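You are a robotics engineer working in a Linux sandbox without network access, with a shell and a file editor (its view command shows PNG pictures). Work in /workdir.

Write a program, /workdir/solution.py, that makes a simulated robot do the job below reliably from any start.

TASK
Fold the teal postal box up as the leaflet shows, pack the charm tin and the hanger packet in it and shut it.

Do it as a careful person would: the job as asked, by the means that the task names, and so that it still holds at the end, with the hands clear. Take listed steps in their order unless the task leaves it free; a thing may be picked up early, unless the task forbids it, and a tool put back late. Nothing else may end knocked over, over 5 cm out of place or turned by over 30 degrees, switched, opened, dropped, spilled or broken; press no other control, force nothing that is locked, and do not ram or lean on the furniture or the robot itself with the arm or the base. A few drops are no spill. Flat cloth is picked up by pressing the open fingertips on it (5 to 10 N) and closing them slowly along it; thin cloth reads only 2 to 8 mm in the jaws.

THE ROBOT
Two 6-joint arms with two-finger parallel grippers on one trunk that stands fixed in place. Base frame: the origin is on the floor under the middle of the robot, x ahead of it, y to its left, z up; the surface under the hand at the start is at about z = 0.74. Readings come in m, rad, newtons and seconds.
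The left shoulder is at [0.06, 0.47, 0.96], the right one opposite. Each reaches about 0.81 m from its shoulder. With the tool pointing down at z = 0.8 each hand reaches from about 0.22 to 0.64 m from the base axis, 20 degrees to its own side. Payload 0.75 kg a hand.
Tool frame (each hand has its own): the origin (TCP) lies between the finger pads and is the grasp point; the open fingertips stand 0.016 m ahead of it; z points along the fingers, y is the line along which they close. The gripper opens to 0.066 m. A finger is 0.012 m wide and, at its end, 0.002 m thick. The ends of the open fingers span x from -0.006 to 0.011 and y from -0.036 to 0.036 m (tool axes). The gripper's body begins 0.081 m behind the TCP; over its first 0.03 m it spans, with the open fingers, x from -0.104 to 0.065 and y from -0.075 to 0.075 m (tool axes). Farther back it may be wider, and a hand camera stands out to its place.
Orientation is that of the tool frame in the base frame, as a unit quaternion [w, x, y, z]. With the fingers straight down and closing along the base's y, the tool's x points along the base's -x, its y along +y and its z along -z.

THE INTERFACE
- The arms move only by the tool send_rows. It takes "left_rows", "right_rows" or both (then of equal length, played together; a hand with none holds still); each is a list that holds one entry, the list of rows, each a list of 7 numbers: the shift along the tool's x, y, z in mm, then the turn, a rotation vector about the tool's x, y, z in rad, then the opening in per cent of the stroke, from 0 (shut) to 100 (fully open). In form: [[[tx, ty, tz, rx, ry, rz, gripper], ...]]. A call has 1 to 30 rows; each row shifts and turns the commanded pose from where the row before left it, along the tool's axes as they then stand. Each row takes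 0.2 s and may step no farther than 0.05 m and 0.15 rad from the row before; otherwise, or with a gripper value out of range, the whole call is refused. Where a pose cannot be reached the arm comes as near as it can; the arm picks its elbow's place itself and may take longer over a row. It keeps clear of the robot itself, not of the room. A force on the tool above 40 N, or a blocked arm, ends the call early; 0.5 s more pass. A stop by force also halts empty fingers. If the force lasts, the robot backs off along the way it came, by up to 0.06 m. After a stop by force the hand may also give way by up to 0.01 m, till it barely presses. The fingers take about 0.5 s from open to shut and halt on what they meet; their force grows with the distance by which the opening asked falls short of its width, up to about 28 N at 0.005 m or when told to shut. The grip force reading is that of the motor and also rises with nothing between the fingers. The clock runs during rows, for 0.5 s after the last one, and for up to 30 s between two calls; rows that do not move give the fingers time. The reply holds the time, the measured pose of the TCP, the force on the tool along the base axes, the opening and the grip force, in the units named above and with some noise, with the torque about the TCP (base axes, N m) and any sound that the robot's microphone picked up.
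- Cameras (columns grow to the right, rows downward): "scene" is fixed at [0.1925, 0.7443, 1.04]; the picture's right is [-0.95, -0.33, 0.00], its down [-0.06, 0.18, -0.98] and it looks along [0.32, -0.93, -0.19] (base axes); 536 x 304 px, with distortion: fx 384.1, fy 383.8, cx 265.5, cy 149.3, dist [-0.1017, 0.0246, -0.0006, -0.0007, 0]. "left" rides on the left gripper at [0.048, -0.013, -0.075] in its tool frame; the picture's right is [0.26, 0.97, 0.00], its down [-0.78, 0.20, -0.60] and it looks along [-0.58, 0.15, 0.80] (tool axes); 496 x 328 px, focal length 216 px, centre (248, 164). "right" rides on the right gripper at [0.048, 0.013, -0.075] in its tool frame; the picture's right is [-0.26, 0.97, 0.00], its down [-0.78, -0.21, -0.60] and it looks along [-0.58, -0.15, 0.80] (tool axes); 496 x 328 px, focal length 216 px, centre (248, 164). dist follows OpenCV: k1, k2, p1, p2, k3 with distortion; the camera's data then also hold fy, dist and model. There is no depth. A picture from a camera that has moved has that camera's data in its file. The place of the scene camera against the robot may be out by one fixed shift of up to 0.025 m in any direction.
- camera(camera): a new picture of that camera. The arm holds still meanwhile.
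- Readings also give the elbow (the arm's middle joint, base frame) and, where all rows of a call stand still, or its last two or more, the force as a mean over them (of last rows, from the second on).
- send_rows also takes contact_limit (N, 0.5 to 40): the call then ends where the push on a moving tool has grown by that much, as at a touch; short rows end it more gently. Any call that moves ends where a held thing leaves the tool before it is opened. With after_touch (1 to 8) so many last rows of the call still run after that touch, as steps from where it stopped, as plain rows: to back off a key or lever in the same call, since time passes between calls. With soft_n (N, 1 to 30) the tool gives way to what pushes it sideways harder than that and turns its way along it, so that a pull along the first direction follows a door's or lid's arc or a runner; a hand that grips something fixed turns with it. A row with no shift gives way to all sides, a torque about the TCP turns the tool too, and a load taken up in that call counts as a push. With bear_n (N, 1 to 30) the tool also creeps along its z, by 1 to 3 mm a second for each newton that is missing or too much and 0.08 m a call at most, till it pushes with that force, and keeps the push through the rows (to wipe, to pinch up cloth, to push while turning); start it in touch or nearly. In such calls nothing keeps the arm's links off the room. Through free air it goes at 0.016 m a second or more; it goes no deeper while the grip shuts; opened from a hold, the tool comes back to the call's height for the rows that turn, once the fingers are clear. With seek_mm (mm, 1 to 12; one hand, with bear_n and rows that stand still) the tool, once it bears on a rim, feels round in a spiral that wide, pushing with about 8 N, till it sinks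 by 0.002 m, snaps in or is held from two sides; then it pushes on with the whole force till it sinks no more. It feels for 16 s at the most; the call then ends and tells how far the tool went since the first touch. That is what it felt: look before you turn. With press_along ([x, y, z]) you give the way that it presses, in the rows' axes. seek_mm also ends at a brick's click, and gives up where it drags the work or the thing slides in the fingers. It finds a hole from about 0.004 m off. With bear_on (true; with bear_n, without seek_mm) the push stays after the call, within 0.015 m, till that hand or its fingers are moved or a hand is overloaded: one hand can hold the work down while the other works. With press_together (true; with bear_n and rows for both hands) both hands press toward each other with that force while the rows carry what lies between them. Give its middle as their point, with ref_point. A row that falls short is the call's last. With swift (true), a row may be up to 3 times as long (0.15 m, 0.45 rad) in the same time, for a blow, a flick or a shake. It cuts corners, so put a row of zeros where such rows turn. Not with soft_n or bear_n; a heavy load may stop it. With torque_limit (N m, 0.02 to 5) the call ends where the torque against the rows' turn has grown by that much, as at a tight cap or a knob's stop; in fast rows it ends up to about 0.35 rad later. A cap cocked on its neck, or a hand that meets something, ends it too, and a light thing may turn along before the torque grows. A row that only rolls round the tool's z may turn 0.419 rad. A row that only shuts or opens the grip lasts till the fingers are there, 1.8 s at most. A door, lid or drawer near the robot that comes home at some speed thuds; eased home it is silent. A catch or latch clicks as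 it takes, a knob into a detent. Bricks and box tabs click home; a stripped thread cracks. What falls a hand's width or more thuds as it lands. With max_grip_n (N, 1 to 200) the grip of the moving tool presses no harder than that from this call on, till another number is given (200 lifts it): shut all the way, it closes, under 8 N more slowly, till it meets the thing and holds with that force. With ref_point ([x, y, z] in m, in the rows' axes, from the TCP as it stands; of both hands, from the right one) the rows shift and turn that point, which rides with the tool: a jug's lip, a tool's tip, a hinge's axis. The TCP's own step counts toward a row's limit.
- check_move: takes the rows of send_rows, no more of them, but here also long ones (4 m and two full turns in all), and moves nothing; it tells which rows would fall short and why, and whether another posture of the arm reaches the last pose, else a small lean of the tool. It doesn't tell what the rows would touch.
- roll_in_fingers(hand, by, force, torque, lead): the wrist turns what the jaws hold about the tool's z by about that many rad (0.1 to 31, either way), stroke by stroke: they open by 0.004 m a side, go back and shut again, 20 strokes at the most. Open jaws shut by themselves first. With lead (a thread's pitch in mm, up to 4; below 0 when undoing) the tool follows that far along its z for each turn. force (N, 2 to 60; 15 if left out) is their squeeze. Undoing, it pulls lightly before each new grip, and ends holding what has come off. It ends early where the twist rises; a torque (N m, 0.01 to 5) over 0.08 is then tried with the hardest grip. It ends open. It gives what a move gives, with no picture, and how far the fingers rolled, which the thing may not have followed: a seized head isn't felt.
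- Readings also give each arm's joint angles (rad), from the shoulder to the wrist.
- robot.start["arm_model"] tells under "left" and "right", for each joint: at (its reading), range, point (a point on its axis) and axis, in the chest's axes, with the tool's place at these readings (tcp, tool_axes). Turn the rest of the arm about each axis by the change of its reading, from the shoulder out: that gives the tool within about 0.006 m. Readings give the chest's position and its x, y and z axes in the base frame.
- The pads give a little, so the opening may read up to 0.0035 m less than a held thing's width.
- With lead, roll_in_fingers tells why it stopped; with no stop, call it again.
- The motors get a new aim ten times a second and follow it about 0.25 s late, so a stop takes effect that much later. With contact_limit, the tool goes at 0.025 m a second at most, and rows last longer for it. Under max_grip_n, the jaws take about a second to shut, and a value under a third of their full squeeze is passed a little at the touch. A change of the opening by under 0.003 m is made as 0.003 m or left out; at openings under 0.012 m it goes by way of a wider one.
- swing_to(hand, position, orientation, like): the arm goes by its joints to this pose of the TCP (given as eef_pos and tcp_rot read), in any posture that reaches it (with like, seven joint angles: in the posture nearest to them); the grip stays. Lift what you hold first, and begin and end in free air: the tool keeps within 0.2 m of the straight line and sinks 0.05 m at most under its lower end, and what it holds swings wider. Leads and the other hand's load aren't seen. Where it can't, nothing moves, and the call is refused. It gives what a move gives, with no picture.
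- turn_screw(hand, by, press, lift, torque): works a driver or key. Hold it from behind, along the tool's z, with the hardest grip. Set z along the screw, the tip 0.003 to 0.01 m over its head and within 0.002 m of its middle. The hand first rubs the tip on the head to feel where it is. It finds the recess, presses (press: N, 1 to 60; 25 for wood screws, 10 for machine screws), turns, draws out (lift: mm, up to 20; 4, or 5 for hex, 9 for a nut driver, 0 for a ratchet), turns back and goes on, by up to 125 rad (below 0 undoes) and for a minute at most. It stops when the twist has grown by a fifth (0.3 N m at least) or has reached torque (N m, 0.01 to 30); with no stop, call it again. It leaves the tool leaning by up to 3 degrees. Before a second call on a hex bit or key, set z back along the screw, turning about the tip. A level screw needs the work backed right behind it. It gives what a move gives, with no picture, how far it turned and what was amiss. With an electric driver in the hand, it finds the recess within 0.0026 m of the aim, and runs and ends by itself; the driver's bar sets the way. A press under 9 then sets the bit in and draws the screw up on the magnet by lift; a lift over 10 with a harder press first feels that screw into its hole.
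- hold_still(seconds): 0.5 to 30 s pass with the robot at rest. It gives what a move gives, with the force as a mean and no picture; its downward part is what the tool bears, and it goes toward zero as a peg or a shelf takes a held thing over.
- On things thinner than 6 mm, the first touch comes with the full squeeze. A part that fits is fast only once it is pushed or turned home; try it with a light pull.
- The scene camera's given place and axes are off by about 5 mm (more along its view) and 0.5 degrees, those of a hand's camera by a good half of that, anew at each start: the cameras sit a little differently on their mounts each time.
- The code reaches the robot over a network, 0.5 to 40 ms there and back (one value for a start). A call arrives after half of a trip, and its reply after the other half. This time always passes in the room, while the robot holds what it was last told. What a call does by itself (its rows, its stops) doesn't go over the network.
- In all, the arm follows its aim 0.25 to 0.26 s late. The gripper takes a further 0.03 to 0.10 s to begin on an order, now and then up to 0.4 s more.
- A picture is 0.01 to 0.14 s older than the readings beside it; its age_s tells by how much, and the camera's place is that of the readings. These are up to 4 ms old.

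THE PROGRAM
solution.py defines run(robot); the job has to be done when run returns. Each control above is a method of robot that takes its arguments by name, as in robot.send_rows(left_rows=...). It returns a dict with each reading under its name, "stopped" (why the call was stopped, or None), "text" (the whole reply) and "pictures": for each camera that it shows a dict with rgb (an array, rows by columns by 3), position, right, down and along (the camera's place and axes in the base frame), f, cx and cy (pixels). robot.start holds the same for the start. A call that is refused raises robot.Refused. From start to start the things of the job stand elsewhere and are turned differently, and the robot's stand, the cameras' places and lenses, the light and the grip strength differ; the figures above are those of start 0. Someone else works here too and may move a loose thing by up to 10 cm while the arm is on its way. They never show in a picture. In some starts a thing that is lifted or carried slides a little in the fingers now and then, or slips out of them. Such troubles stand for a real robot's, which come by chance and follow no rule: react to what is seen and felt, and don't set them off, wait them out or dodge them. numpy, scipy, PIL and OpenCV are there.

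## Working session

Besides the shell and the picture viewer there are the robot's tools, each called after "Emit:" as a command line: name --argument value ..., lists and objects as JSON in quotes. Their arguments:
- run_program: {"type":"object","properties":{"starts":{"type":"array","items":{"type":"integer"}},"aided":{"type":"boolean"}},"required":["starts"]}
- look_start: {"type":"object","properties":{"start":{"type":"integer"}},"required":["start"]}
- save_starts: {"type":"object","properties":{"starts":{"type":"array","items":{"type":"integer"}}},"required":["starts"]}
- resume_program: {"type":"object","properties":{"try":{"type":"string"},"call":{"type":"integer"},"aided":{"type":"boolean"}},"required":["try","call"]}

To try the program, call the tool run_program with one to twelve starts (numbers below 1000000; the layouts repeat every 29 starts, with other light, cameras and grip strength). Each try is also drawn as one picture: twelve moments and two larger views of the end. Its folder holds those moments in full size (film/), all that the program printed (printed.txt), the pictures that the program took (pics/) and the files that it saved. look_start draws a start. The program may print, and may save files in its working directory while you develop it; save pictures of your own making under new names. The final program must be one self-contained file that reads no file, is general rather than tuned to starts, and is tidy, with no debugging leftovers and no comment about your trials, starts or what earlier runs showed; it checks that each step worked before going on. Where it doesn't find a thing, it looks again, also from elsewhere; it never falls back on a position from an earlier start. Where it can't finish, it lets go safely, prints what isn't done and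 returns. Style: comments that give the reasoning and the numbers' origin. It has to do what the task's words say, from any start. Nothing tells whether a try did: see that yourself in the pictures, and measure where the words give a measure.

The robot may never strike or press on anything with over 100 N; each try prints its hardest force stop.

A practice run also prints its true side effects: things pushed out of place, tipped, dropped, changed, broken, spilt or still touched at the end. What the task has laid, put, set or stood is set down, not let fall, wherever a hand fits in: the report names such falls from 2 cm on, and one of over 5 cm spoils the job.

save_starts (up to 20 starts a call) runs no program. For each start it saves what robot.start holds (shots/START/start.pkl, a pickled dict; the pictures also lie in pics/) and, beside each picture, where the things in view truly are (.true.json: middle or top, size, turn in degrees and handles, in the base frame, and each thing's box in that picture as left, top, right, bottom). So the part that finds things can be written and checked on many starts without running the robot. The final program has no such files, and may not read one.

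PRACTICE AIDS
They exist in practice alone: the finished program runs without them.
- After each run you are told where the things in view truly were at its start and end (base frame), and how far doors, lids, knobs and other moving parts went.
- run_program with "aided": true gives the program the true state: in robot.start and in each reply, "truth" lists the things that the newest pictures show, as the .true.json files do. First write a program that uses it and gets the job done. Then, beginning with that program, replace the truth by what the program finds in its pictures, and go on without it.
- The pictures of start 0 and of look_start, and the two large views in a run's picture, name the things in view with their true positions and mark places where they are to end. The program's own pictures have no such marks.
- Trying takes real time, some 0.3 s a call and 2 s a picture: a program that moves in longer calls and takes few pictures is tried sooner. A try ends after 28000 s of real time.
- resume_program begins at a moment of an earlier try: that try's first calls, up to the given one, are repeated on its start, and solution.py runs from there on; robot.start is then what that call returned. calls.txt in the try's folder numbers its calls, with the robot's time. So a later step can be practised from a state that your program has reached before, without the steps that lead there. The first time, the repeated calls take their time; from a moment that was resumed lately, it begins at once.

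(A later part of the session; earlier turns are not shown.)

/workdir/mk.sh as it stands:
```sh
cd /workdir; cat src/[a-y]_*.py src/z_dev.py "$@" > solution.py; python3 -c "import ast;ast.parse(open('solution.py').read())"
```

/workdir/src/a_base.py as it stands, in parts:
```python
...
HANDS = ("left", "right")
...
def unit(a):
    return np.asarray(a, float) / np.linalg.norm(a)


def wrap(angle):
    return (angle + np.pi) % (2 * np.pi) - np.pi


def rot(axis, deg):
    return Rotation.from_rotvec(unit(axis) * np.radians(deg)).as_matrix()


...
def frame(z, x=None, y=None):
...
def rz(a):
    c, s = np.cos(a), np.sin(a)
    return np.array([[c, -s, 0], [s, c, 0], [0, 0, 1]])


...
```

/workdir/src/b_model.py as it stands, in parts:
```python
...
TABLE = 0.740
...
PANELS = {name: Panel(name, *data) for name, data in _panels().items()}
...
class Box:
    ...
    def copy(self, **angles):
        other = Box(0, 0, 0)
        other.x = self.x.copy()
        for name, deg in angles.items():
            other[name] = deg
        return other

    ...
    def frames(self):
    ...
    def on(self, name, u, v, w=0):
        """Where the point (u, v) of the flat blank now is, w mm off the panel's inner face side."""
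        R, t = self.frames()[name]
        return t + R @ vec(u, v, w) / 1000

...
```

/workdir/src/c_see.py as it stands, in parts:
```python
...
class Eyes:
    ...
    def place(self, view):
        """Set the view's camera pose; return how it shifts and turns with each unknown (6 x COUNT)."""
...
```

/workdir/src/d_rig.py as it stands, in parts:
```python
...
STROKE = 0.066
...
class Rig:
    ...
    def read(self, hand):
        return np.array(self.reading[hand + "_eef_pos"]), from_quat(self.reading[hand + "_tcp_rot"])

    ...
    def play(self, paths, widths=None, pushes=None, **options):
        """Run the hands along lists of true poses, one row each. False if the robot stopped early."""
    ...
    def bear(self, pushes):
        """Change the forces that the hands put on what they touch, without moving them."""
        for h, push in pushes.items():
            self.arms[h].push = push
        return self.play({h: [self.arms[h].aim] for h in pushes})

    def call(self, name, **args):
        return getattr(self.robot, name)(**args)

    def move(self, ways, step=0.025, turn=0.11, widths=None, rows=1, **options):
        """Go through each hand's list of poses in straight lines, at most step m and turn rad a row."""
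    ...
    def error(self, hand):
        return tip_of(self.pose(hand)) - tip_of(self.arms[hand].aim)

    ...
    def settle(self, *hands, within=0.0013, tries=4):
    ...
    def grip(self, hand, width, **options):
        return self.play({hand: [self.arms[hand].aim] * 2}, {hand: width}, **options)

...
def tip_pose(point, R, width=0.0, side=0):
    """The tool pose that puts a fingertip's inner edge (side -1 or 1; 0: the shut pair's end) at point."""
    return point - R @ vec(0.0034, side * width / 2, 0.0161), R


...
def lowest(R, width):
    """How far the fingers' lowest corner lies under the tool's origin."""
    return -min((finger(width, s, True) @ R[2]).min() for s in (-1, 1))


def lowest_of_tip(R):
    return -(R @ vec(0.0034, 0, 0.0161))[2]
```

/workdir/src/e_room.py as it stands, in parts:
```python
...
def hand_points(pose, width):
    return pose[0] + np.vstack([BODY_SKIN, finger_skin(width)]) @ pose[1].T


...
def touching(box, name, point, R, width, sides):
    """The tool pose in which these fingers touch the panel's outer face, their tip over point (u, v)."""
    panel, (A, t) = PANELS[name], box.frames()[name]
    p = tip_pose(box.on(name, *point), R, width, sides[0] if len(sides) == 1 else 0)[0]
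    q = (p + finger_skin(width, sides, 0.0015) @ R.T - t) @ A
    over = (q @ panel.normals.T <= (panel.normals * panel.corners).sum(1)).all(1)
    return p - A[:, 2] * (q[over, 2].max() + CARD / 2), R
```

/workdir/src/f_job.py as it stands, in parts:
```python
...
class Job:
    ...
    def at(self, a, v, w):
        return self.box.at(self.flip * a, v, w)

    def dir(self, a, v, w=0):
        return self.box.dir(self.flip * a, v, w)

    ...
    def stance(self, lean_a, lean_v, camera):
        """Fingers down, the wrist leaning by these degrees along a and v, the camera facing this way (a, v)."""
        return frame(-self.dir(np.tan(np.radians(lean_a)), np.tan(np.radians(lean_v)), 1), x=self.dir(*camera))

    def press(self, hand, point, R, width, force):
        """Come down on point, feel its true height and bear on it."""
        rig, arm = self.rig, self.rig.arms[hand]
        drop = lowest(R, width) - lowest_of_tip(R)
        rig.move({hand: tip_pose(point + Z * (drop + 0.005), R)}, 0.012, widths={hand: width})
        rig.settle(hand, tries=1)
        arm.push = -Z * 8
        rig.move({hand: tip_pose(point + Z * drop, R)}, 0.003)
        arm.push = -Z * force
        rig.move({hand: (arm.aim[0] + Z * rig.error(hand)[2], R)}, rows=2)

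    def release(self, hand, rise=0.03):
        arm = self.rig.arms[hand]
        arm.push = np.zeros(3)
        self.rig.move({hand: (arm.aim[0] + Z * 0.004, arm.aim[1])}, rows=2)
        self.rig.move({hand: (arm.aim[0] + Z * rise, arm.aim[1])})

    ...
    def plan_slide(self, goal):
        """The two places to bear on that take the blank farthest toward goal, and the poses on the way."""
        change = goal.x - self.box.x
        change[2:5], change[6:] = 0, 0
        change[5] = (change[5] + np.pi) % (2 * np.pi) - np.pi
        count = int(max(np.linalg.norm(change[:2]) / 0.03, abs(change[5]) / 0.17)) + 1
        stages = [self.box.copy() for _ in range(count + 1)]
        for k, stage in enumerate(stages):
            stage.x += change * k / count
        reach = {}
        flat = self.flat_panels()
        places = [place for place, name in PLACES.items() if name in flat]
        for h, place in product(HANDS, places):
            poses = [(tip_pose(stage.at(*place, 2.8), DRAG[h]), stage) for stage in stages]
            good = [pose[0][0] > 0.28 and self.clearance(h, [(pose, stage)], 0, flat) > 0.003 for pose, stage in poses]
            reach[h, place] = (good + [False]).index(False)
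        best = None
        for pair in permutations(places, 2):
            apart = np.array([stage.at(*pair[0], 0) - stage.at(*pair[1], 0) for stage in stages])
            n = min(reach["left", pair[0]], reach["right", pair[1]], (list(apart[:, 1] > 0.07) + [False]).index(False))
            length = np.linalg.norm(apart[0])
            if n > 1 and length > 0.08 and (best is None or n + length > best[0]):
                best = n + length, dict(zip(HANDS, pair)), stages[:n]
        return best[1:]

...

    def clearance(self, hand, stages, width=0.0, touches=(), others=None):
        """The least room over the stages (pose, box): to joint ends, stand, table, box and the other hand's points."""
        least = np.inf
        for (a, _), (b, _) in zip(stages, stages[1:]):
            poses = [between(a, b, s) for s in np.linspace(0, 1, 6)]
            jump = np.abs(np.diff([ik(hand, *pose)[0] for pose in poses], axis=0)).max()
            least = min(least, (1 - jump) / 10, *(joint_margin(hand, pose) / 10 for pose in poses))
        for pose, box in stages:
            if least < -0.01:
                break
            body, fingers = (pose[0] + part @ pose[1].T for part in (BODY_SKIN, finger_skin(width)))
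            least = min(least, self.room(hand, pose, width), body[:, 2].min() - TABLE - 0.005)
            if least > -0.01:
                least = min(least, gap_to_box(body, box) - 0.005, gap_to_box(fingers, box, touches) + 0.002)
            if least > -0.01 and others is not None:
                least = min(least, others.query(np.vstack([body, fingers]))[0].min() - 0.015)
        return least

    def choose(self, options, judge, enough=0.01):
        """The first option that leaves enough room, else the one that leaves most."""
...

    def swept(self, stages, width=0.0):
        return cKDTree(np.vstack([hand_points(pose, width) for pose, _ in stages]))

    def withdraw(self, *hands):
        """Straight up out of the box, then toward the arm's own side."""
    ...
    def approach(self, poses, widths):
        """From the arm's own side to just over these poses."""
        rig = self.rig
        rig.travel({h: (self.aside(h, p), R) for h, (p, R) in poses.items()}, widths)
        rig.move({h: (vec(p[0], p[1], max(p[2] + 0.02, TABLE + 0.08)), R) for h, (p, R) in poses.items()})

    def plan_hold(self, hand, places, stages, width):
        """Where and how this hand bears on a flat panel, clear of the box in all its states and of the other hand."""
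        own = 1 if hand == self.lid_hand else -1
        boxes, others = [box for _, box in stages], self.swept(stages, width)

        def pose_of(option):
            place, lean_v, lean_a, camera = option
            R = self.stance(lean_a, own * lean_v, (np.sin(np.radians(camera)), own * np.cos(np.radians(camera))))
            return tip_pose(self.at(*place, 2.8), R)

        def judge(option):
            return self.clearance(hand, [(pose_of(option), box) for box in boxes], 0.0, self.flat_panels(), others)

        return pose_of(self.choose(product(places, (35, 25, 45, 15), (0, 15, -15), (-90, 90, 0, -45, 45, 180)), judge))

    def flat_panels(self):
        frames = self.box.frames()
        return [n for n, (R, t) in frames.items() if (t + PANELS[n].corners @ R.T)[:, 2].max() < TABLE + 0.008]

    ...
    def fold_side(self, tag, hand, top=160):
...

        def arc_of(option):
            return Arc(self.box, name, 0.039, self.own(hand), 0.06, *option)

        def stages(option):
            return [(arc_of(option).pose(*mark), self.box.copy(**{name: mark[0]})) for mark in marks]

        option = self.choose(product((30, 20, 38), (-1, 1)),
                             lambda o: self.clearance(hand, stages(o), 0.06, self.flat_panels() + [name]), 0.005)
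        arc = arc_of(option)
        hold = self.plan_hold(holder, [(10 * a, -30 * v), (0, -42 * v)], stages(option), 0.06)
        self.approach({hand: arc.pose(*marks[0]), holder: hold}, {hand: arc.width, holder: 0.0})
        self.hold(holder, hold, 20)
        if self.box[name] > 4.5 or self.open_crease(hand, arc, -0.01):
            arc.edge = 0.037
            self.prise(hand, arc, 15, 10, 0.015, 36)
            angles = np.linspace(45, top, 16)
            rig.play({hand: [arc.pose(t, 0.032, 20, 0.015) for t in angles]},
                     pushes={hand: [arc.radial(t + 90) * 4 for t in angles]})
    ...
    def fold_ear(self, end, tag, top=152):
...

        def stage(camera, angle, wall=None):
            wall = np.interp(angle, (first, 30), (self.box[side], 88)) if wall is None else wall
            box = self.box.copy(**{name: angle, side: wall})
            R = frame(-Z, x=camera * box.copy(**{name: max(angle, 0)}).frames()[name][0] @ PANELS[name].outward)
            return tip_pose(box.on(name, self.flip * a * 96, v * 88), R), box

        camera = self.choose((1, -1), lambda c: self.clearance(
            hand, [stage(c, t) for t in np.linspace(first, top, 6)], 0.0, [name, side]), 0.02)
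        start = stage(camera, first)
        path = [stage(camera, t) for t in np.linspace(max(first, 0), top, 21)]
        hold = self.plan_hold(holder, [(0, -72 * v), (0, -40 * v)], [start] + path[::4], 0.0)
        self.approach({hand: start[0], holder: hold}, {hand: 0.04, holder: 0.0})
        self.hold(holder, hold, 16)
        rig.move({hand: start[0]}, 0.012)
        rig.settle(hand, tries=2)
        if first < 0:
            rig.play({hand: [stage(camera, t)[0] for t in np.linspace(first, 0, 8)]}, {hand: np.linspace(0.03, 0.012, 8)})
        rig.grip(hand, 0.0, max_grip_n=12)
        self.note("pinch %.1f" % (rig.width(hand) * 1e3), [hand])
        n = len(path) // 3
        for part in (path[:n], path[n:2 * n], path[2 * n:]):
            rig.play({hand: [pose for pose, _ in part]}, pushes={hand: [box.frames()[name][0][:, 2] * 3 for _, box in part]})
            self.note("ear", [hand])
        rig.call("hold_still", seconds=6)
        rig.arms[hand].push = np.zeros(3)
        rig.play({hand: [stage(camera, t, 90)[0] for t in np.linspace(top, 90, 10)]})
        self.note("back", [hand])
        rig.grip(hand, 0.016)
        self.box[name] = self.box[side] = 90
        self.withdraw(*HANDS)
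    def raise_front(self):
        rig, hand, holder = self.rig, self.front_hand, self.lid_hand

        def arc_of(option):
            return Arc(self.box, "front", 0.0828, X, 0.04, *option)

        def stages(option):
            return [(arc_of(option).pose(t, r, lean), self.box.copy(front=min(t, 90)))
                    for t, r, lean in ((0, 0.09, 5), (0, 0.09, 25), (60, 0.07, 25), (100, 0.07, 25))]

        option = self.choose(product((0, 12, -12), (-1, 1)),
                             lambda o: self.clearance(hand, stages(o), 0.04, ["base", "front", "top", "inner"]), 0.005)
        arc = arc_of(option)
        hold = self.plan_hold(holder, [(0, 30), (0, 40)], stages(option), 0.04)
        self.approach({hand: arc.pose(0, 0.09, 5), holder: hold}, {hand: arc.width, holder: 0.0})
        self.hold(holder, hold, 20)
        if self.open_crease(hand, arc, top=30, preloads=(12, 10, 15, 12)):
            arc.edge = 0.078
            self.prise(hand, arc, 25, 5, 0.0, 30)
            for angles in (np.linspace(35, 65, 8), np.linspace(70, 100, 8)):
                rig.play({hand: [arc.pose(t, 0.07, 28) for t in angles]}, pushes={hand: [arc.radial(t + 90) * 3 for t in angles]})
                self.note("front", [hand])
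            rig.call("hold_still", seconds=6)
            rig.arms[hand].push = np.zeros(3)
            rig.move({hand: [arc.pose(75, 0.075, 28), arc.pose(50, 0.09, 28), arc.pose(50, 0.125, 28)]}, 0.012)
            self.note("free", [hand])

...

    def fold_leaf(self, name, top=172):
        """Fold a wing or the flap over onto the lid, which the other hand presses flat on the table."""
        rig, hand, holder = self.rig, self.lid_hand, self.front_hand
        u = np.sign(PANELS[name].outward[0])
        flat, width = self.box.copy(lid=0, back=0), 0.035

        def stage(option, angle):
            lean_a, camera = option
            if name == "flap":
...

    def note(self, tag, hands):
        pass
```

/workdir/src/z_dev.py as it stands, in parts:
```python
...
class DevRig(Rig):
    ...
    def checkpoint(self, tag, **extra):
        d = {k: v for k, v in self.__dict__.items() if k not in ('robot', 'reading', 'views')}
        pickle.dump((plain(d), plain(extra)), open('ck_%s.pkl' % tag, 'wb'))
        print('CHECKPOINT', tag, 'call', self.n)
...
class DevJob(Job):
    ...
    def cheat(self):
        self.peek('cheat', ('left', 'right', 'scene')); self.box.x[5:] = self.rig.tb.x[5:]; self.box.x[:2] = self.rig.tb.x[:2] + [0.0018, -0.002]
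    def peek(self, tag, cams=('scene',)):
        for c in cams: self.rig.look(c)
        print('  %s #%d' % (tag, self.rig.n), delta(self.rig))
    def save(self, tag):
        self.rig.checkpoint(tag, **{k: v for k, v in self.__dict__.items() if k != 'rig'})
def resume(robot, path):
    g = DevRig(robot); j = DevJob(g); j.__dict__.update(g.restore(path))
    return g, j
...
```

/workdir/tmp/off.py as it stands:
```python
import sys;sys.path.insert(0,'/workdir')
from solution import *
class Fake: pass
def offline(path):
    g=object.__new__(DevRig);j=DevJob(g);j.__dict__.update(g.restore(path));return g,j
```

```bash
cd /workdir; python3 - <<'E'
s=open('src/f_job.py').read()
a=s.index('    def fold_leaf(');b=s.index('    def note(self')
s=s[:a]+'''    def rocked(self):
        """The box with its lid pressed flat on the table: the tray, light as it is, rocks up by the creases' set."""
        box = self.box.copy()
        box.x[3:5] = -box.dir(1, 0, 0)[:2] * np.radians(box["lid"] + box["back"])
        box.x[:3] += self.box.copy(lid=0, back=0).on("lid", 0, 93.1) - box.on("lid", 0, 93.1)
        return box

    def fold_leaf(self, name, top=172):
        """Fold a wing or the flap over onto the lid, which the other hand presses flat on the table."""
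        rig, hand, holder = self.rig, self.lid_hand, self.front_hand
        u = np.sign(PANELS[name].outward[0])
        flat = self.rocked()

        def stage(option, angle):
            lean_a, camera = option
            if name == "flap":
                point, lean = (self.flip * 28, np.interp(angle, (20, 60), (214, 216))), np.interp(angle, (20, 120), (48, 35))
                width = np.interp(angle, (135, top), (0.03, 0.01))
            else:
                point, lean = (u * 96, np.interp(angle, (20, 80), (164, 162))), np.interp(angle, (60, 150), (48, 42))
                width = np.interp(angle, (70, 130), (0.03, 0.0))
            R = self.stance(lean_a, lean, (camera, 0))
            box = flat.copy(**{name: angle})
            return touching(box, name, point, R, width, (int(np.sign(R[:, 1] @ self.dir(0, 1))),)), box, width

        first = 24
        option = self.choose(product((0, 8, -8), (-1, 1)), lambda o: self.clearance(
            hand, [stage(o, t)[:2] for t in np.linspace(first, top, 5)], 0.03, ["lid", name]), 0.004)
        path = [stage(option, t) for t in np.linspace(first, top, 21)]
        places = [(-28, 150), (-28, 142)] if name == "flap" else [(self.flip * u * 5, 120), (self.flip * u * -8, 120)]
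        hold = self.plan_hold(holder, places, path[::4], ("lid",))
        (under, R), _, width = path[0]
        under[2] = TABLE + lowest(R, width) + 0.001
        behind = under + self.dir(0, 1) * 0.02
        self.approach({hand: (behind, R), holder: hold}, {hand: width, holder: 0.0})
        rig.move({hand: (behind + Z * 0.004, R)}, 0.012)
        rig.settle(hand, tries=2)
        rig.move({hand: (under, R)}, 0.004)
        self.note("under", [hand])
        rig.move({holder: (hold[0] + Z * 0.016, hold[1])})
        self.hold(holder, hold, 24)
        self.note("held")
        for part in (path[:7], path[7:14], path[14:]):
            poses, boxes, widths = zip(*part)
            rig.play({hand: list(poses)}, {hand: widths}, {hand: [box.frames()[name][0][:, 2] * 7 for box in boxes]})
            self.note("leaf")
        rig.call("hold_still", seconds=8)
        rig.arms[hand].push = np.zeros(3)
        poses, _, widths = zip(*(stage(option, t) for t in np.linspace(top, 80, 8)))
        rig.play({hand: list(poses)}, {hand: widths})
        self.box[name] = 0.58 * top
        self.release(holder, 0.02)
        self.withdraw(*HANDS)

'''+s[b:]
s=s.replace('''    def swept(self, stages, width=0.0):
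        return cKDTree(np.vstack([hand_points(pose, width) for pose, _ in stages]))

''','')
s=s.replace('''    def plan_hold(self, hand, places, stages, width):''','''    def plan_hold(self, hand, places, stages, touches=None):''')
s=s.replace('''        boxes, others = [box for _, box in stages], self.swept(stages, width)
''','''        boxes = [box for _, box, _ in stages]
        others = cKDTree(np.vstack([hand_points(pose, width) for pose, _, width in stages]))
''')
s=s.replace("0.0, self.flat_panels(), others)","0.0, touches or self.flat_panels(), others)")
s=s.replace("[(10 * a, -30 * v), (0, -42 * v)], stages(option), 0.06)","[(10 * a, -30 * v), (0, -42 * v)], [(*s, 0.06) for s in stages(option)])")
s=s.replace("[start] + path[::4], 0.0)","[(*s, 0.0) for s in [start] + path[::4]])")
s=s.replace("[(0, 30), (0, 40)], stages(option), 0.04)","[(0, 30), (0, 40)], [(*s, 0.04) for s in stages(option)])")
open('src/f_job.py','w').write(s)
E
cat > tmp/e.py <<'E'
def run(robot):
    g,j=resume(robot,'045_start10/ck_wingL.pkl')
    for n in ('wingR','flap'):
        j.fold_leaf(n);j.cheat();j.save(n)
        assert j.box[n]>60
E
sh mk.sh tmp/cal.py tmp/e.py
cat > tmp/t.py <<'E'
import sys;sys.path.insert(0,'/workdir/tmp')
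from off import *
g,j=offline('045_start10/ck_wingL.pkl')
class Stop(Exception):pass
def ap(*a): raise Stop
j.approach=ap
for n in ('wingL','wingR','flap'):
    try: j.fold_leaf(n)
    except Stop: pass
E
time python3 tmp/t.py
```

```text
  chose (0, 1) 0.003
  chose ((np.float64(5.0), 120), 25, -15, 90) 0.011
  chose (8, -1) 0.003
  chose ((np.float64(8.0), 120), 25, 15, -90) 0.010
  chose (0, -1) 0.020
  chose ((-28, 142), 35, 0, 180) 0.004
real	0m18.586s
user	0m18.726s
sys	0m0.048s
```

Emit:
resume_program --try "045_start10" --call 519 --aided true

```text
start 10: the program crashed; ended at 712 s after 26 calls; force stops 0; side effects: none; picture: runs/046_start10/film.png
truly, at the start (base frame, m): teal postal box middle [0.332, -0.012, 0.741], turned -106.0 degrees; charm tin middle [0.35, 0.272, 0.748], turned -37.0 degrees; teal postal box inside top [0.333, -0.012, 0.743], turned -106.0 degrees; hanger packet middle [0.331, -0.245, 0.748], turned -1.0 degrees; teal postal box left side middle [0.358, 0.081, 0.741], turned to 0.0 degrees (shut 90.0, open 0.0); teal postal box left front ear middle [0.285, 0.101, 0.741], turned to -0.0 degrees (shut 90.0, open 0.0); teal postal box right back ear middle [0.376, -0.124, 0.741], turned to 0.0 degrees (shut 90.0, open 0.0); teal postal box left back ear middle [0.428, 0.061, 0.741], turned to 0.0 degrees (shut 90.0, open 0.0); teal postal box right lid wing middle [0.448, -0.133, 0.741], turned to 0.0 degrees (shut 90.0, open 0.0); teal postal box front wall middle [0.261, 0.008, 0.741], turned to -0.0 degrees (shut 90.0, open 0.0); teal postal box right side middle [0.306, -0.104, 0.741], turned to 0.0 degrees (shut 90.0, open 0.0); teal postal box wall top middle [0.239, 0.014, 0.741], turned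 to -0.0 degrees (shut 90.0, open 0.0); teal postal box inner wall middle [0.217, 0.02, 0.741], turned to 0.0 degrees (shut 90.0, open 0.0); teal postal box back wall middle [0.403, -0.032, 0.741], turned to -0.0 degrees (shut 90.0, open 0.0); teal postal box lid middle [0.469, -0.05, 0.741], turned to -0.0 degrees (shut 90.0, open 0.0); teal postal box left lid wing middle [0.494, 0.032, 0.741], turned to 0.0 degrees (shut 90.0, open 0.0)
truly, at the end (base frame, m): teal postal box middle [0.373, 0.074, 0.742], turned 177.0 degrees; charm tin middle [0.35, 0.272, 0.748], turned -37.0 degrees; teal postal box inside top [0.373, 0.072, 0.743], turned 177.0 degrees; hanger packet middle [0.331, -0.245, 0.748], turned -1.0 degrees; teal postal box wall top middle [0.376, 0.125, 0.781], turned to 81.1 degrees (shut 90.0, open 0.0); teal postal box front wall middle [0.376, 0.128, 0.761], turned to 89.3 degrees (shut 90.0, open 0.0); teal postal box inner wall middle [0.376, 0.121, 0.762], turned to 97.7 degrees (shut 90.0, open 0.0); teal postal box lid flap middle [0.361, -0.131, 0.757], turned to 1.1 degrees (shut 90.0, open 0.0); teal postal box right front ear middle [0.324, 0.128, 0.76], turned to 89.5 degrees (shut 90.0, open 0.0); teal postal box lid middle [0.365, -0.068, 0.748], turned to 9.1 degrees (shut 90.0, open 0.0); teal postal box left side middle [0.449, 0.069, 0.762], turned to 90.3 degrees (shut 90.0, open 0.0); teal postal box right side middle [0.297, 0.078, 0.762], turned to 92.0 degrees (shut 90.0, open 0.0); teal postal box right lid wing middle [0.279, -0.065, 0.749], turned to 0.5 degrees (shut 90.0, open 0.0); teal postal box left lid wing middle [0.433, -0.072, 0.762], turned to 102.7 degrees (shut 90.0, open 0.0); teal postal box left back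 ear middle [0.424, 0.019, 0.761], turned to 88.1 degrees (shut 90.0, open 0.0); teal postal box right back ear middle [0.316, 0.025, 0.761], turned to 87.5 degrees (shut 90.0, open 0.0)
truly, parts that move: teal postal box left side turns from 90 (shut) to 0 (open) degrees: 0 at the start, 0 to 90.3 on the way, 90.3 at the end; teal postal box left front ear turns from 90 (shut) to 0 (open) degrees: -0 at the start, -0 to -0 on the way, -0 at the end; teal postal box right back ear turns from 90 (shut) to 0 (open) degrees: 0 at the start, 0 to 87.5 on the way, 87.5 at the end; teal postal box left back ear turns from 90 (shut) to 0 (open) degrees: 0 at the start, 0 to 88.2 on the way, 88.1 at the end; teal postal box right lid wing turns from 90 (shut) to 0 (open) degrees: 0 at the start, 0 to 7.5 on the way, 0.5 at the end; teal postal box front wall turns from 90 (shut) to 0 (open) degrees: -0 at the start, -0 to 89.3 on the way, 89.3 at the end; teal postal box right side turns from 90 (shut) to 0 (open) degrees: 0 at the start, 0 to 92 on the way, 92 at the end; teal postal box wall top turns from 90 (shut) to 0 (open) degrees: -0 at the start, -0 to 81.1 on the way, 81.1 at the end
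  chose (8, -1) 0.003
  chose ((np.float64(8.0), 120), 25, 15, -90) 0.010
under  #525 L [-100.9  153.9   15.2] e[-0.4  0.1  0.7] F[ 1 -2 -2] 
held   #531 F [ 10.7 115.    6.1] e[ 2.7 -5.  -2.6] F[  1   3 -25] L [-100.4  153.4   14.7] e[ 0.  -0.4  0.2] F[0 0 0] (0.371 0.071 176) wingR=7 tilt7
leaf   #533 F [ 15.3 110.9   6.2] e[ 7.3 -9.1 -2.5] F[  1   6 -26] L [-89.4 154.3  26.4] e[ 4.5  2.1 -3.2] F[ 3  4 10] (0.373 0.075 178) wingR=0 tilt7
leaf   #535 F [ 15.3 110.7   6. ] e[ 7.3 -9.3 -2.6] F[  1   6 -26] L [-55.5 165.6  27.6] e[11.5  5.4 -0.4] F[ 1 -2 -2] tilt7
leaf   #537 F [ 15.4 110.7   6. ] e[ 7.4 -9.3 -2.7] F[  1   6 -26] L [-49.6 168.6   4.8] e[-0.8  6.6 -4.2] F[ 2 -5 -7] tilt7
  cheat #545 
CHECKPOINT wingR call 545
Traceback (most recent call last):
  File "solution.py", line 1430, in run
    assert j.box[n]>60
           ^^^^^^^^^^^
AssertionError
```

```bash
cd /workdir; cat > tmp/e.py <<'E'
class Stop(Exception):pass
def run(robot):
    g,j=resume(robot,'045_start10/ck_wingL.pkl')
    print(j.box)
    def hold(hand,pose,force):
        p,R=pose;drop=lowest(R,0)-lowest_of_tip(R)
        g.settle(hand);j.note('above');j.save('above')
        for z in (12,9,7,5,3,1,-1,-3,-6):
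            g.move({hand:(p+Z*(drop+z/1000),R)},0.002);j.note('z%d'%z)
        raise Stop
    j.hold=hold
    j.save=lambda tag:g.checkpoint(tag,**{k:v for k,v in j.__dict__.items() if k not in('rig','hold','save')})
    try: j.fold_leaf('wingR')
    except Stop: pass
E
sh mk.sh tmp/cal.py tmp/e.py
```

```text
(no output)
```

Emit:
resume_program --try "045_start10" --call 519 --aided true

```text
start 10: the program ran to its end; ended at 696 s after 29 calls; force stops 0; side effects: postal box lid is still touched; postal box right dust is still touched; picture: runs/047_start10/film.png
truly, at the start (base frame, m): teal postal box middle [0.332, -0.012, 0.741], turned -106.0 degrees; charm tin middle [0.35, 0.272, 0.748], turned -37.0 degrees; teal postal box inside top [0.333, -0.012, 0.743], turned -106.0 degrees; hanger packet middle [0.331, -0.245, 0.748], turned -1.0 degrees; teal postal box left side middle [0.358, 0.081, 0.741], turned to 0.0 degrees (shut 90.0, open 0.0); teal postal box left front ear middle [0.285, 0.101, 0.741], turned to -0.0 degrees (shut 90.0, open 0.0); teal postal box right back ear middle [0.376, -0.124, 0.741], turned to 0.0 degrees (shut 90.0, open 0.0); teal postal box left back ear middle [0.428, 0.061, 0.741], turned to 0.0 degrees (shut 90.0, open 0.0); teal postal box right lid wing middle [0.448, -0.133, 0.741], turned to 0.0 degrees (shut 90.0, open 0.0); teal postal box front wall middle [0.261, 0.008, 0.741], turned to -0.0 degrees (shut 90.0, open 0.0); teal postal box right side middle [0.306, -0.104, 0.741], turned to 0.0 degrees (shut 90.0, open 0.0); teal postal box wall top middle [0.239, 0.014, 0.741], turned to -0.0 degrees (shut 90.0, open 0.0); teal postal box inner wall middle [0.217, 0.02, 0.741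], turned to 0.0 degrees (shut 90.0, open 0.0); teal postal box back wall middle [0.403, -0.032, 0.741], turned to -0.0 degrees (shut 90.0, open 0.0); teal postal box lid middle [0.469, -0.05, 0.741], turned to -0.0 degrees (shut 90.0, open 0.0); teal postal box left lid wing middle [0.494, 0.032, 0.741], turned to 0.0 degrees (shut 90.0, open 0.0)
truly, at the end (base frame, m): teal postal box middle [0.37, 0.064, 0.744], turned 178.0 degrees; charm tin middle [0.35, 0.272, 0.748], turned -37.0 degrees; hanger packet middle [0.331, -0.245, 0.748], turned -1.0 degrees; teal postal box right lid wing middle [0.279, -0.077, 0.748], turned to 2.9 degrees (shut 90.0, open 0.0); teal postal box lid middle [0.364, -0.078, 0.747], turned to 9.2 degrees (shut 90.0, open 0.0); teal postal box back wall middle [0.367, -0.01, 0.742], turned to -1.7 degrees (shut 90.0, open 0.0); teal postal box left lid wing middle [0.433, -0.082, 0.761], turned to 102.8 degrees (shut 90.0, open 0.0); teal postal box left back ear middle [0.422, 0.01, 0.762], turned to 88.2 degrees (shut 90.0, open 0.0); teal postal box right back ear middle [0.315, 0.014, 0.762], turned to 87.5 degrees (shut 90.0, open 0.0); teal postal box lid flap middle [0.362, -0.142, 0.755], turned to 0.9 degrees (shut 90.0, open 0.0); teal postal box left side middle [0.447, 0.06, 0.764], turned to 90.3 degrees (shut 90.0, open 0.0); teal postal box right side middle [0.295, 0.067, 0.764], turned to 92.0 degrees (shut 90.0, open 0.0); teal postal box inner wall middle [0.372, 0.111, 0.766], turned to 97.7 degrees (shut 90.0, open 0.0); teal postal box wall top middle [0.372, 0.114, 0.785], turned to 81.1 degrees (shut 90.0, open 0.0); teal postal box front wall middle [0.373, 0.118, 0.765], turned to 89.3 degrees (shut 90.0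, open 0.0); box leaflet middle [0.677, -0.029, 0.873], turned -94.0 degrees
truly, parts that move: teal postal box left side turns from 90 (shut) to 0 (open) degrees: 0 at the start, 0 to 90.3 on the way, 90.3 at the end; teal postal box left front ear turns from 90 (shut) to 0 (open) degrees: -0 at the start, -0 to 89.5 on the way, 89.5 at the end; teal postal box right back ear turns from 90 (shut) to 0 (open) degrees: 0 at the start, 0 to 87.5 on the way, 87.5 at the end; teal postal box left back ear turns from 90 (shut) to 0 (open) degrees: 0 at the start, 0 to 88.2 on the way, 88.2 at the end; teal postal box right lid wing turns from 90 (shut) to 0 (open) degrees: 0 at the start, 0 to 2.9 on the way, 2.9 at the end; teal postal box front wall turns from 90 (shut) to 0 (open) degrees: -0 at the start, -0 to 89.3 on the way, 89.3 at the end; teal postal box right side turns from 90 (shut) to 0 (open) degrees: 0 at the start, 0 to 92 on the way, 92 at the end; teal postal box wall top turns from 90 (shut) to 0 (open) degrees: -0 at the start, -0 to 81.1 on the way, 81.1 at the end
(0.3678 0.0640 179.0) front=89 top=81 inner=98 back=-2 lid=9 sideR=92 fearR=90 bearR=88 sideL=90 fearL=90 bearL=88 wingL=103
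  chose (8, -1) 0.003
  chose ((np.float64(8.0), 120), 25, 15, -90) 0.010
under  #525 L [-100.2  154.3   14.8] e[0.2 0.5 0.2] F[ 0 -1 -1] 
above  #530 F [  7.7 119.7  17.7] e[-0.3 -0.3 -1.1] F[0 0 1] L [-99.8 153.8  14.9] e[ 0.7 -0.   0.4] F[ 0  0 -1] 
CHECKPOINT above call 530
z12    #532 F [  7.7 118.7  17.4] e[-0.3 -1.3  0.4] F[ 2  3 -2] L [-99.8 153.7  15.1] e[ 0.7 -0.1  0.5] F[ 0  0 -1] 
z9     #534 F [  8.  119.5  14.9] e[ 0.  -0.5  0.9] F[ 1  2 -2] L [-99.6 153.6  15.1] e[ 0.8 -0.2  0.5] F[ 0  0 -1] 
z7     #536 F [  8.3 119.8  14.6] e[ 0.3 -0.2  2.6] F[ 2  3 -3] L [-99.5 153.5  15. ] e[ 0.9 -0.3  0.4] F[0 0 0] 
z5     #538 F [  8.8 120.   11.4] e[ 0.8 -0.   1.4] F[ 0  1 -1] L [-99.4 153.4  15. ] e[ 1.  -0.4  0.5] F[0 0 0] 
z3     #540 F [  8.8 120.   11. ] e[0.8 0.  2.9] F[ 1  3 -3] L [-99.3 153.3  15. ] e[ 1.1 -0.5  0.4] F[-1  1  0] 
z1     #542 F [  8.9 120.2  10.2] e[0.9 0.2 4.2] F[ 2  4 -5] L [-99.2 153.2  15. ] e[ 1.2 -0.6  0.5] F[-1  1  0] 
z-1    #544 F [  9.9 121.7   9.7] e[1.9 1.7 5.7] F[ 1  2 -4] L [-99.2 153.2  15. ] e[ 1.2 -0.6  0.5] F[-1  1  0] (0.369 0.064 178) 
z-3    #546 F [ 10.3 122.1   9.6] e[2.3 2.1 7.6] F[ 1  3 -6] L [-98.9 153.3  14.8] e[ 1.5 -0.6  0.3] F[-1  1  1] 
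z-6    #548 F [ 10.7 122.2   9.3] e[ 2.7  2.2 10.3] F[ 2  5 -9] L [-98.9 153.2  14.7] e[ 1.5 -0.7  0.2] F[-1  2  2] wingR=3 tilt1
```

```bash
cd /workdir; cat > tmp/e.py <<'E'
def run(robot):
    g,j=resume(robot,'047_start10/ck_above.pkl')
    h=j.front_hand;p,R=g.arms[h].aim
    g.move({h:(p-Z*0.013,R)},0.003);j.note('down')
    for f in (4,8,11,14,17,20,24,28):
        g.bear({h:-Z*f});j.note('f%d'%f)
    j.peek('end',('left','right','scene'))
E
sh mk.sh tmp/cal.py tmp/e.py
```

```text
(no output)
```

Emit:
resume_program --try "047_start10" --call 530 --aided true

```text
start 10: the program ran to its end; ended at 696 s after 21 calls; force stops 0; side effects: postal box lid is still touched; postal box right dust is still touched; picture: runs/048_start10/film.png
truly, at the start (base frame, m): teal postal box middle [0.332, -0.012, 0.741], turned -106.0 degrees; charm tin middle [0.35, 0.272, 0.748], turned -37.0 degrees; teal postal box inside top [0.333, -0.012, 0.743], turned -106.0 degrees; hanger packet middle [0.331, -0.245, 0.748], turned -1.0 degrees; teal postal box left side middle [0.358, 0.081, 0.741], turned to 0.0 degrees (shut 90.0, open 0.0); teal postal box left front ear middle [0.285, 0.101, 0.741], turned to -0.0 degrees (shut 90.0, open 0.0); teal postal box right back ear middle [0.376, -0.124, 0.741], turned to 0.0 degrees (shut 90.0, open 0.0); teal postal box left back ear middle [0.428, 0.061, 0.741], turned to 0.0 degrees (shut 90.0, open 0.0); teal postal box right lid wing middle [0.448, -0.133, 0.741], turned to 0.0 degrees (shut 90.0, open 0.0); teal postal box front wall middle [0.261, 0.008, 0.741], turned to -0.0 degrees (shut 90.0, open 0.0); teal postal box right side middle [0.306, -0.104, 0.741], turned to 0.0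 degrees (shut 90.0, open 0.0); teal postal box wall top middle [0.239, 0.014, 0.741], turned to -0.0 degrees (shut 90.0, open 0.0); teal postal box inner wall middle [0.217, 0.02, 0.741], turned to 0.0 degrees (shut 90.0, open 0.0); teal postal box back wall middle [0.403, -0.032, 0.741], turned to -0.0 degrees (shut 90.0, open 0.0); teal postal box lid middle [0.469, -0.05, 0.741], turned to -0.0 degrees (shut 90.0, open 0.0); teal postal box left lid wing middle [0.494, 0.032, 0.741], turned to 0.0 degrees (shut 90.0, open 0.0)
truly, at the end (base frame, m): teal postal box middle [0.368, 0.065, 0.748], turned 178.0 degrees; charm tin middle [0.35, 0.272, 0.748], turned -37.0 degrees; hanger packet middle [0.331, -0.245, 0.748], turned -1.0 degrees; teal postal box right lid wing middle [0.278, -0.077, 0.749], turned to 15.3 degrees (shut 90.0, open 0.0); teal postal box lid middle [0.364, -0.077, 0.745], turned to 9.1 degrees (shut 90.0, open 0.0); teal postal box back wall middle [0.366, -0.009, 0.743], turned to -1.7 degrees (shut 90.0, open 0.0); teal postal box left lid wing middle [0.433, -0.081, 0.759], turned to 102.8 degrees (shut 90.0, open 0.0); teal postal box left back ear middle [0.421, 0.011, 0.764], turned to 88.2 degrees (shut 90.0, open 0.0); teal postal box right back ear middle [0.313, 0.014, 0.764], turned to 87.5 degrees (shut 90.0, open 0.0); teal postal box lid flap middle [0.362, -0.141, 0.75], turned to 0.9 degrees (shut 90.0, open 0.0); teal postal box left side middle [0.445, 0.061, 0.768], turned to 90.3 degrees (shut 90.0, open 0.0); teal postal box right side middle [0.292, 0.066, 0.768], turned to 92.0 degrees (shut 90.0, open 0.0); teal postal box inner wall middle [0.37, 0.111, 0.772], turned to 97.7 degrees (shut 90.0, open 0.0);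 teal postal box wall top middle [0.37, 0.113, 0.791], turned to 81.1 degrees (shut 90.0, open 0.0); teal postal box front wall middle [0.37, 0.118, 0.771], turned to 89.3 degrees (shut 90.0, open 0.0); box leaflet middle [0.677, -0.029, 0.873], turned -94.0 degrees
truly, parts that move: teal postal box left side turns from 90 (shut) to 0 (open) degrees: 0 at the start, 0 to 90.3 on the way, 90.3 at the end; teal postal box left front ear turns from 90 (shut) to 0 (open) degrees: -0 at the start, -0 to 89.5 on the way, 89.5 at the end; teal postal box right back ear turns from 90 (shut) to 0 (open) degrees: 0 at the start, 0 to 87.5 on the way, 87.5 at the end; teal postal box left back ear turns from 90 (shut) to 0 (open) degrees: 0 at the start, 0 to 88.2 on the way, 88.2 at the end; teal postal box right lid wing turns from 90 (shut) to 0 (open) degrees: 0 at the start, 0 to 15.3 on the way, 15.3 at the end; teal postal box front wall turns from 90 (shut) to 0 (open) degrees: -0 at the start, -0 to 89.3 on the way, 89.3 at the end; teal postal box right side turns from 90 (shut) to 0 (open) degrees: 0 at the start, 0 to 92 on the way, 92 at the end; teal postal box wall top turns from 90 (shut) to 0 (open) degrees: -0 at the start, -0 to 81.1 on the way, 81.1 at the end
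down   #532 F [  8.  119.8   9.7] e[ 0.  -0.2  3.9] F[ 3  5 -5] L [-99.7 153.6  14.8] e[ 0.8 -0.2  0.3] F[0 0 0] (0.367 0.065 179) 
f4     #534 F [  8.9 120.4   9.5] e[0.9 0.4 3.7] F[ 1  3 -8] L [-99.6 153.6  14.7] e[ 0.9 -0.2  0.2] F[0 1 0] wingR=2 tilt1
f8     #536 F [  8.8 120.3   9. ] e[0.8 0.3 3.2] F[  1   2 -11] L [-99.5 153.5  14.7] e[ 1.  -0.3  0.2] F[-1  1  1] wingR=5 tilt1
f11    #538 F [  8.8 120.3   8.8] e[0.8 0.3 3. ] F[  1   2 -14] L [-99.3 153.5  14.6] e[ 1.1 -0.3  0.1] F[-1  1  1] wingR=6 tilt2
f14    #540 F [  8.8 120.1   8.3] e[0.8 0.1 2.5] F[  1   2 -17] L [-99.3 153.5  14.6] e[ 1.1 -0.3  0.1] F[-1  1  1] wingR=8 tilt2
f17    #542 F [  8.8 120.1   8.3] e[0.8 0.1 2.5] F[  1   2 -20] L [-99.3 153.5  14.6] e[ 1.1 -0.3  0.1] F[-1  1  1] tilt2
f20    #544 F [  8.8 120.    8.3] e[0.8 0.  2.5] F[  1   2 -23] L [-99.2 153.5  14.6] e[ 1.2 -0.3  0. ] F[-1  1  1] tilt2
f24    #546 F [  8.7 120.    7.7] e[ 0.7 -0.   1.9] F[  1   2 -26] L [-99.2 153.5  14.5] e[ 1.2 -0.3 -0. ] F[-1  1  1] wingR=14 tilt3
f28    #548 F [  8.7 119.9   7.6] e[ 0.7 -0.1  1.8] F[  1   2 -30] L [-99.2 153.5  14.5] e[ 1.2 -0.3 -0. ] F[-1  1  1] wingR=15 tilt3
  end #551 tilt3
```

```bash
cd /workdir; python3 - <<'E'
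s=open('src/f_job.py').read()
s=s.replace('''        arm.push = -Z * 8
        rig.move({hand: tip_pose(point + Z * drop, R)}, 0.003)
        arm.push = -Z * force
        rig.move({hand: (arm.aim[0] + Z * rig.error(hand)[2], R)}, rows=2)
''','''        rig.move({hand: tip_pose(point + Z * (drop - 0.003), R)}, 0.003)
        rig.bear({hand: -Z * min(force, 9)})
        arm.push = -Z * force
        rig.move({hand: (arm.aim[0] + Z * min(rig.error(hand)[2], 0.004), R)}, rows=2)
''')
s=s.replace("self.hold(holder, hold, 24)","self.hold(holder, hold, 27)")
open('src/f_job.py','w').write(s)
E
cat > tmp/e.py <<'E'
def run(robot):
    g,j=resume(robot,'045_start10/ck_wingL.pkl')
    for n in ('wingR','flap'):
        j.fold_leaf(n);j.cheat();j.save(n)
        if j.box[n]<60: return
E
sh mk.sh tmp/cal.py tmp/e.py
```

```text
(no output)
```

Emit:
resume_program --try "045_start10" --call 519 --aided true

```text
start 10: the program ran to its end; ended at 714 s after 27 calls; force stops 0; side effects: none; picture: runs/049_start10/film.png
truly, at the start (base frame, m): teal postal box middle [0.332, -0.012, 0.741], turned -106.0 degrees; charm tin middle [0.35, 0.272, 0.748], turned -37.0 degrees; teal postal box inside top [0.333, -0.012, 0.743], turned -106.0 degrees; hanger packet middle [0.331, -0.245, 0.748], turned -1.0 degrees; teal postal box left side middle [0.358, 0.081, 0.741], turned to 0.0 degrees (shut 90.0, open 0.0); teal postal box left front ear middle [0.285, 0.101, 0.741], turned to -0.0 degrees (shut 90.0, open 0.0); teal postal box right back ear middle [0.376, -0.124, 0.741], turned to 0.0 degrees (shut 90.0, open 0.0); teal postal box left back ear middle [0.428, 0.061, 0.741], turned to 0.0 degrees (shut 90.0, open 0.0); teal postal box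 right lid wing middle [0.448, -0.133, 0.741], turned to 0.0 degrees (shut 90.0, open 0.0); teal postal box front wall middle [0.261, 0.008, 0.741], turned to -0.0 degrees (shut 90.0, open 0.0); teal postal box right side middle [0.306, -0.104, 0.741], turned to 0.0 degrees (shut 90.0, open 0.0); teal postal box wall top middle [0.239, 0.014, 0.741], turned to -0.0 degrees (shut 90.0, open 0.0); teal postal box inner wall middle [0.217, 0.02, 0.741], turned to 0.0 degrees (shut 90.0, open 0.0); teal postal box back wall middle [0.403, -0.032, 0.741], turned to -0.0 degrees (shut 90.0, open 0.0); teal postal box lid middle [0.469, -0.05, 0.741], turned to -0.0 degrees (shut 90.0, open 0.0); teal postal box left lid wing middle [0.494, 0.032, 0.741], turned to 0.0 degrees (shut 90.0, open 0.0)
truly, at the end (base frame, m): teal postal box middle [0.377, 0.07, 0.742], turned 173.0 degrees; charm tin middle [0.35, 0.272, 0.748], turned -37.0 degrees; teal postal box inside top [0.377, 0.069, 0.743], turned 173.0 degrees; hanger packet middle [0.331, -0.245, 0.748], turned -1.0 degrees; teal postal box wall top middle [0.383, 0.121, 0.781], turned to 81.1 degrees (shut 90.0, open 0.0); teal postal box front wall middle [0.383, 0.124, 0.761], turned to 89.3 degrees (shut 90.0, open 0.0); teal postal box inner wall middle [0.383, 0.117, 0.762], turned to 97.7 degrees (shut 90.0, open 0.0); teal postal box lid flap middle [0.354, -0.134, 0.758], turned to 0.9 degrees (shut 90.0, open 0.0); teal postal box right front ear middle [0.332, 0.127, 0.76], turned to 89.5 degrees (shut 90.0, open 0.0); teal postal box lid middle [0.361, -0.071, 0.748], turned to 9.2 degrees (shut 90.0, open 0.0); teal postal box right side middle [0.302, 0.079, 0.762], turned to 92.0 degrees (shut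 90.0, open 0.0); teal postal box right lid wing middle [0.275, -0.063, 0.749], turned to 0.1 degrees (shut 90.0, open 0.0); teal postal box left side middle [0.453, 0.062, 0.762], turned to 90.3 degrees (shut 90.0, open 0.0); teal postal box left lid wing middle [0.429, -0.079, 0.762], turned to 102.8 degrees (shut 90.0, open 0.0); teal postal box right back ear middle [0.318, 0.025, 0.761], turned to 87.5 degrees (shut 90.0, open 0.0); teal postal box left back ear middle [0.425, 0.013, 0.761], turned to 88.2 degrees (shut 90.0, open 0.0)
truly, parts that move: teal postal box left side turns from 90 (shut) to 0 (open) degrees: 0 at the start, 0 to 90.3 on the way, 90.3 at the end; teal postal box left front ear turns from 90 (shut) to 0 (open) degrees: -0 at the start, -0 to 89.5 on the way, 89.5 at the end; teal postal box right back ear turns from 90 (shut) to 0 (open) degrees: 0 at the start, 0 to 87.5 on the way, 87.5 at the end; teal postal box left back ear turns from 90 (shut) to 0 (open) degrees: 0 at the start, 0 to 88.2 on the way, 88.2 at the end; teal postal box right lid wing turns from 90 (shut) to 0 (open) degrees: 0 at the start, 0 to 7.4 on the way, 0.1 at the end; teal postal box front wall turns from 90 (shut) to 0 (open) degrees: -0 at the start, -0 to 89.3 on the way, 89.3 at the end; teal postal box right side turns from 90 (shut) to 0 (open) degrees: 0 at the start, 0 to 92 on the way, 92 at the end; teal postal box wall top turns from 90 (shut) to 0 (open) degrees: -0 at the start, -0 to 81.1 on the way, 81.1 at the end
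  chose (8, -1) 0.003
  chose ((np.float64(8.0), 120), 25, 15, -90) 0.010
under  #525 L [-99.5 154.4  15.4] e[0.9 0.6 0.8] F[ 0 -2 -3] 
held   #532 F [  9.9 117.8   6. ] e[ 1.9 -2.2  0. ] F[  1   2 -28] L [-99.  154.   14.9] e[1.4 0.2 0.4] F[ 0 -1 -1] (0.375 0.068 175) wingR=7 tilt7
leaf   #534 F [ 10.2 116.7   6.2] e[ 2.2 -3.3  0.2] F[  2   4 -30] L [-76.8 153.7  34.7] e[17.1  1.4  5.1] F[ 1 -3 -1] (0.377 0.070 174) wingR=0 tilt7
leaf   #536 F [ 10.1 116.7   6.2] e[ 2.1 -3.3  0.2] F[  2   4 -30] L [-54.3 166.5  26.6] e[12.7  6.3 -1.4] F[ 0 -2  0] tilt7
leaf   #538 F [ 10.2 116.7   6.2] e[ 2.2 -3.3  0.2] F[  2   4 -30] L [-48.7 169.    5. ] e[ 0.1  7.  -4.1] F[ 2 -5 -7] tilt7
  cheat #546 
CHECKPOINT wingR call 546
```

```bash
cd /workdir; python3 - <<'E'
s=open('src/f_job.py').read()
a=s.index('        def stage(option, angle):\n            lean_a, camera = option');b=s.index('        places = [(-28, 150)')
s=s[:a]+'''        def stage(option, angle):
            outward, camera = option
            if name == "flap":
                point = self.flip * 28, np.interp(angle, (20, 60), (214, 216))
                lean, width = np.interp(angle, (30, 120), (55, 35)), np.interp(angle, (30, 80, 135, top), (0.06, 0.03, 0.03, 0.01))
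            else:
                point = u * 97, np.interp(angle, (20, 80), (163, 162))
                lean, width = np.interp(angle, (40, 110), (57, 42)), np.interp(angle, (40, 120), (STROKE, 0.0))
            swing = rot(Z, -u * np.interp(angle, (50, 120), (outward, 0)))
            R = swing @ self.stance(0, lean, (camera, 0))
            box = flat.copy(**{name: angle})
            return touching(box, name, point, R, width, (int(np.sign(R[:, 1] @ self.dir(0, 1))),)), box, width

        first = 24
        option = self.choose(product((20, 12, 5, 0), (-1, 1)), lambda o: self.clearance(
            hand, [stage(o, t) for t in np.linspace(first, top, 6)], ["lid", name]), 0.003)
        path = [stage(option, t) for t in np.linspace(first, top, 21)]
'''+s[b:]
s=s.replace("behind = under + self.dir(0, 1) * 0.02","behind = under - unit(R[:, 2] * [1, 1, 0]) * 0.02")
# stages carry their opening
s=s.replace('''    def clearance(self, hand, stages, width=0.0, touches=(), others=None):
        """The least room over the stages (pose, box):''','''    def clearance(self, hand, stages, touches=(), others=None):
        """The least room over the stages (pose, box, opening):''')
s=s.replace("for (a, _), (b, _) in zip(stages, stages[1:]):","for (a, _, _), (b, _, _) in zip(stages, stages[1:]):")
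s=s.replace("        for pose, box in stages:\n            if least","        for pose, box, width in stages:\n            if least")
s=s.replace("self.clearance(h, [(pose, stage)], 0, flat)","self.clearance(h, [(pose, stage, 0.0)], flat)")
s=s.replace("[(pose_of(option), box) for box in boxes], 0.0, touches","[(pose_of(option), box, 0.0) for box in boxes], touches")
s=s.replace("self.box.copy(**{name: mark[0]})) for mark in marks]","self.box.copy(**{name: mark[0]}), 0.06) for mark in marks]")
s=s.replace("stages(o), 0.06, self.flat","stages(o), self.flat").replace("[(*s, 0.06) for s in stages(option)]","stages(option)")
s=s.replace("v * 88), R), box\n","v * 88), R), box, 0.0\n").replace("np.linspace(first, top, 6)], 0.0, [name, side])","np.linspace(first, top, 6)], [name, side])")
s=s.replace("[(*s, 0.0) for s in [start] + path[::4]]","[start] + path[::4]")
s=s.replace("[pose for pose, _ in part]}, pushes={hand: [box.frames()[name][0][:, 2] * 3 for _, box in part]}","[pose for pose, _, _ in part]}, pushes={hand: [box.frames()[name][0][:, 2] * 3 for _, box, _ in part]}")
s=s.replace("self.box.copy(front=min(t, 90)))","self.box.copy(front=min(t, 90)), 0.04)").replace('stages(o), 0.04, ["base"','stages(o), ["base"').replace("[(*s, 0.04) for s in stages(option)]","stages(option)")
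open('src/f_job.py','w').write(s)
E
sh mk.sh tmp/cal.py tmp/e.py; time python3 tmp/t.py
```

```text
  chose (20, -1) 0.014
  chose ((np.float64(5.0), 120), 25, -15, 90) 0.011
  chose (0, -1) 0.001
  chose ((np.float64(-5.0), 120), 25, 15, -90) 0.010
  chose (20, -1) 0.019
  chose ((-28, 142), 35, 0, 180) 0.004
real	0m10.127s
user	0m10.277s
sys	0m0.052s
```

```bash
cd /workdir; python3 - <<'E'
s=open('src/f_job.py').read()
a=s.index('    def rocked(')
s=s[:a]+'''    def drag(self, x, lid_y):
        """Take the finished tray by its double front wall and slide it to this place."""
        rig, hand = self.rig, self.front_hand
        goal = self.box.copy()
        goal.x[[0, 1, 5]] = x, self.flip * lid_y, np.pi * (self.flip < 0)

        def stage(box, camera):
            return tip_pose(box.at(0, -51, 22), frame(-Z, x=X * camera @ rz(wrap(box.x[5] - goal.x[5])).T)), box, 0.03

        camera = self.choose((-1, 1), lambda c: self.clearance(hand, [stage(self.box, c), stage(goal, c)], ("front", "top", "inner")))
        self.approach({hand: stage(self.box, camera)[0]}, {hand: 0.03})
        rig.move({hand: stage(self.box, camera)[0]}, 0.012)
        rig.grip(hand, 0.0, max_grip_n=15)
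        rig.move({hand: stage(goal, camera)[0]}, 0.01, 0.05)
        rig.grip(hand, 0.03)
        self.box = goal
        self.withdraw(hand)

'''+s[a:]
open('src/f_job.py','w').write(s)
E
cat > tmp/e.py <<'E'
def run(robot):
    g,j=resume(robot,'045_start10/ck_wingL.pkl')
    j.drag(0.395,-0.06);j.cheat()
    for n in ('wingR','flap'):
        j.fold_leaf(n);j.cheat();j.save(n)
        if j.box[n]<60: return
E
sh mk.sh tmp/cal.py tmp/e.py
```

```text
(no output)
```

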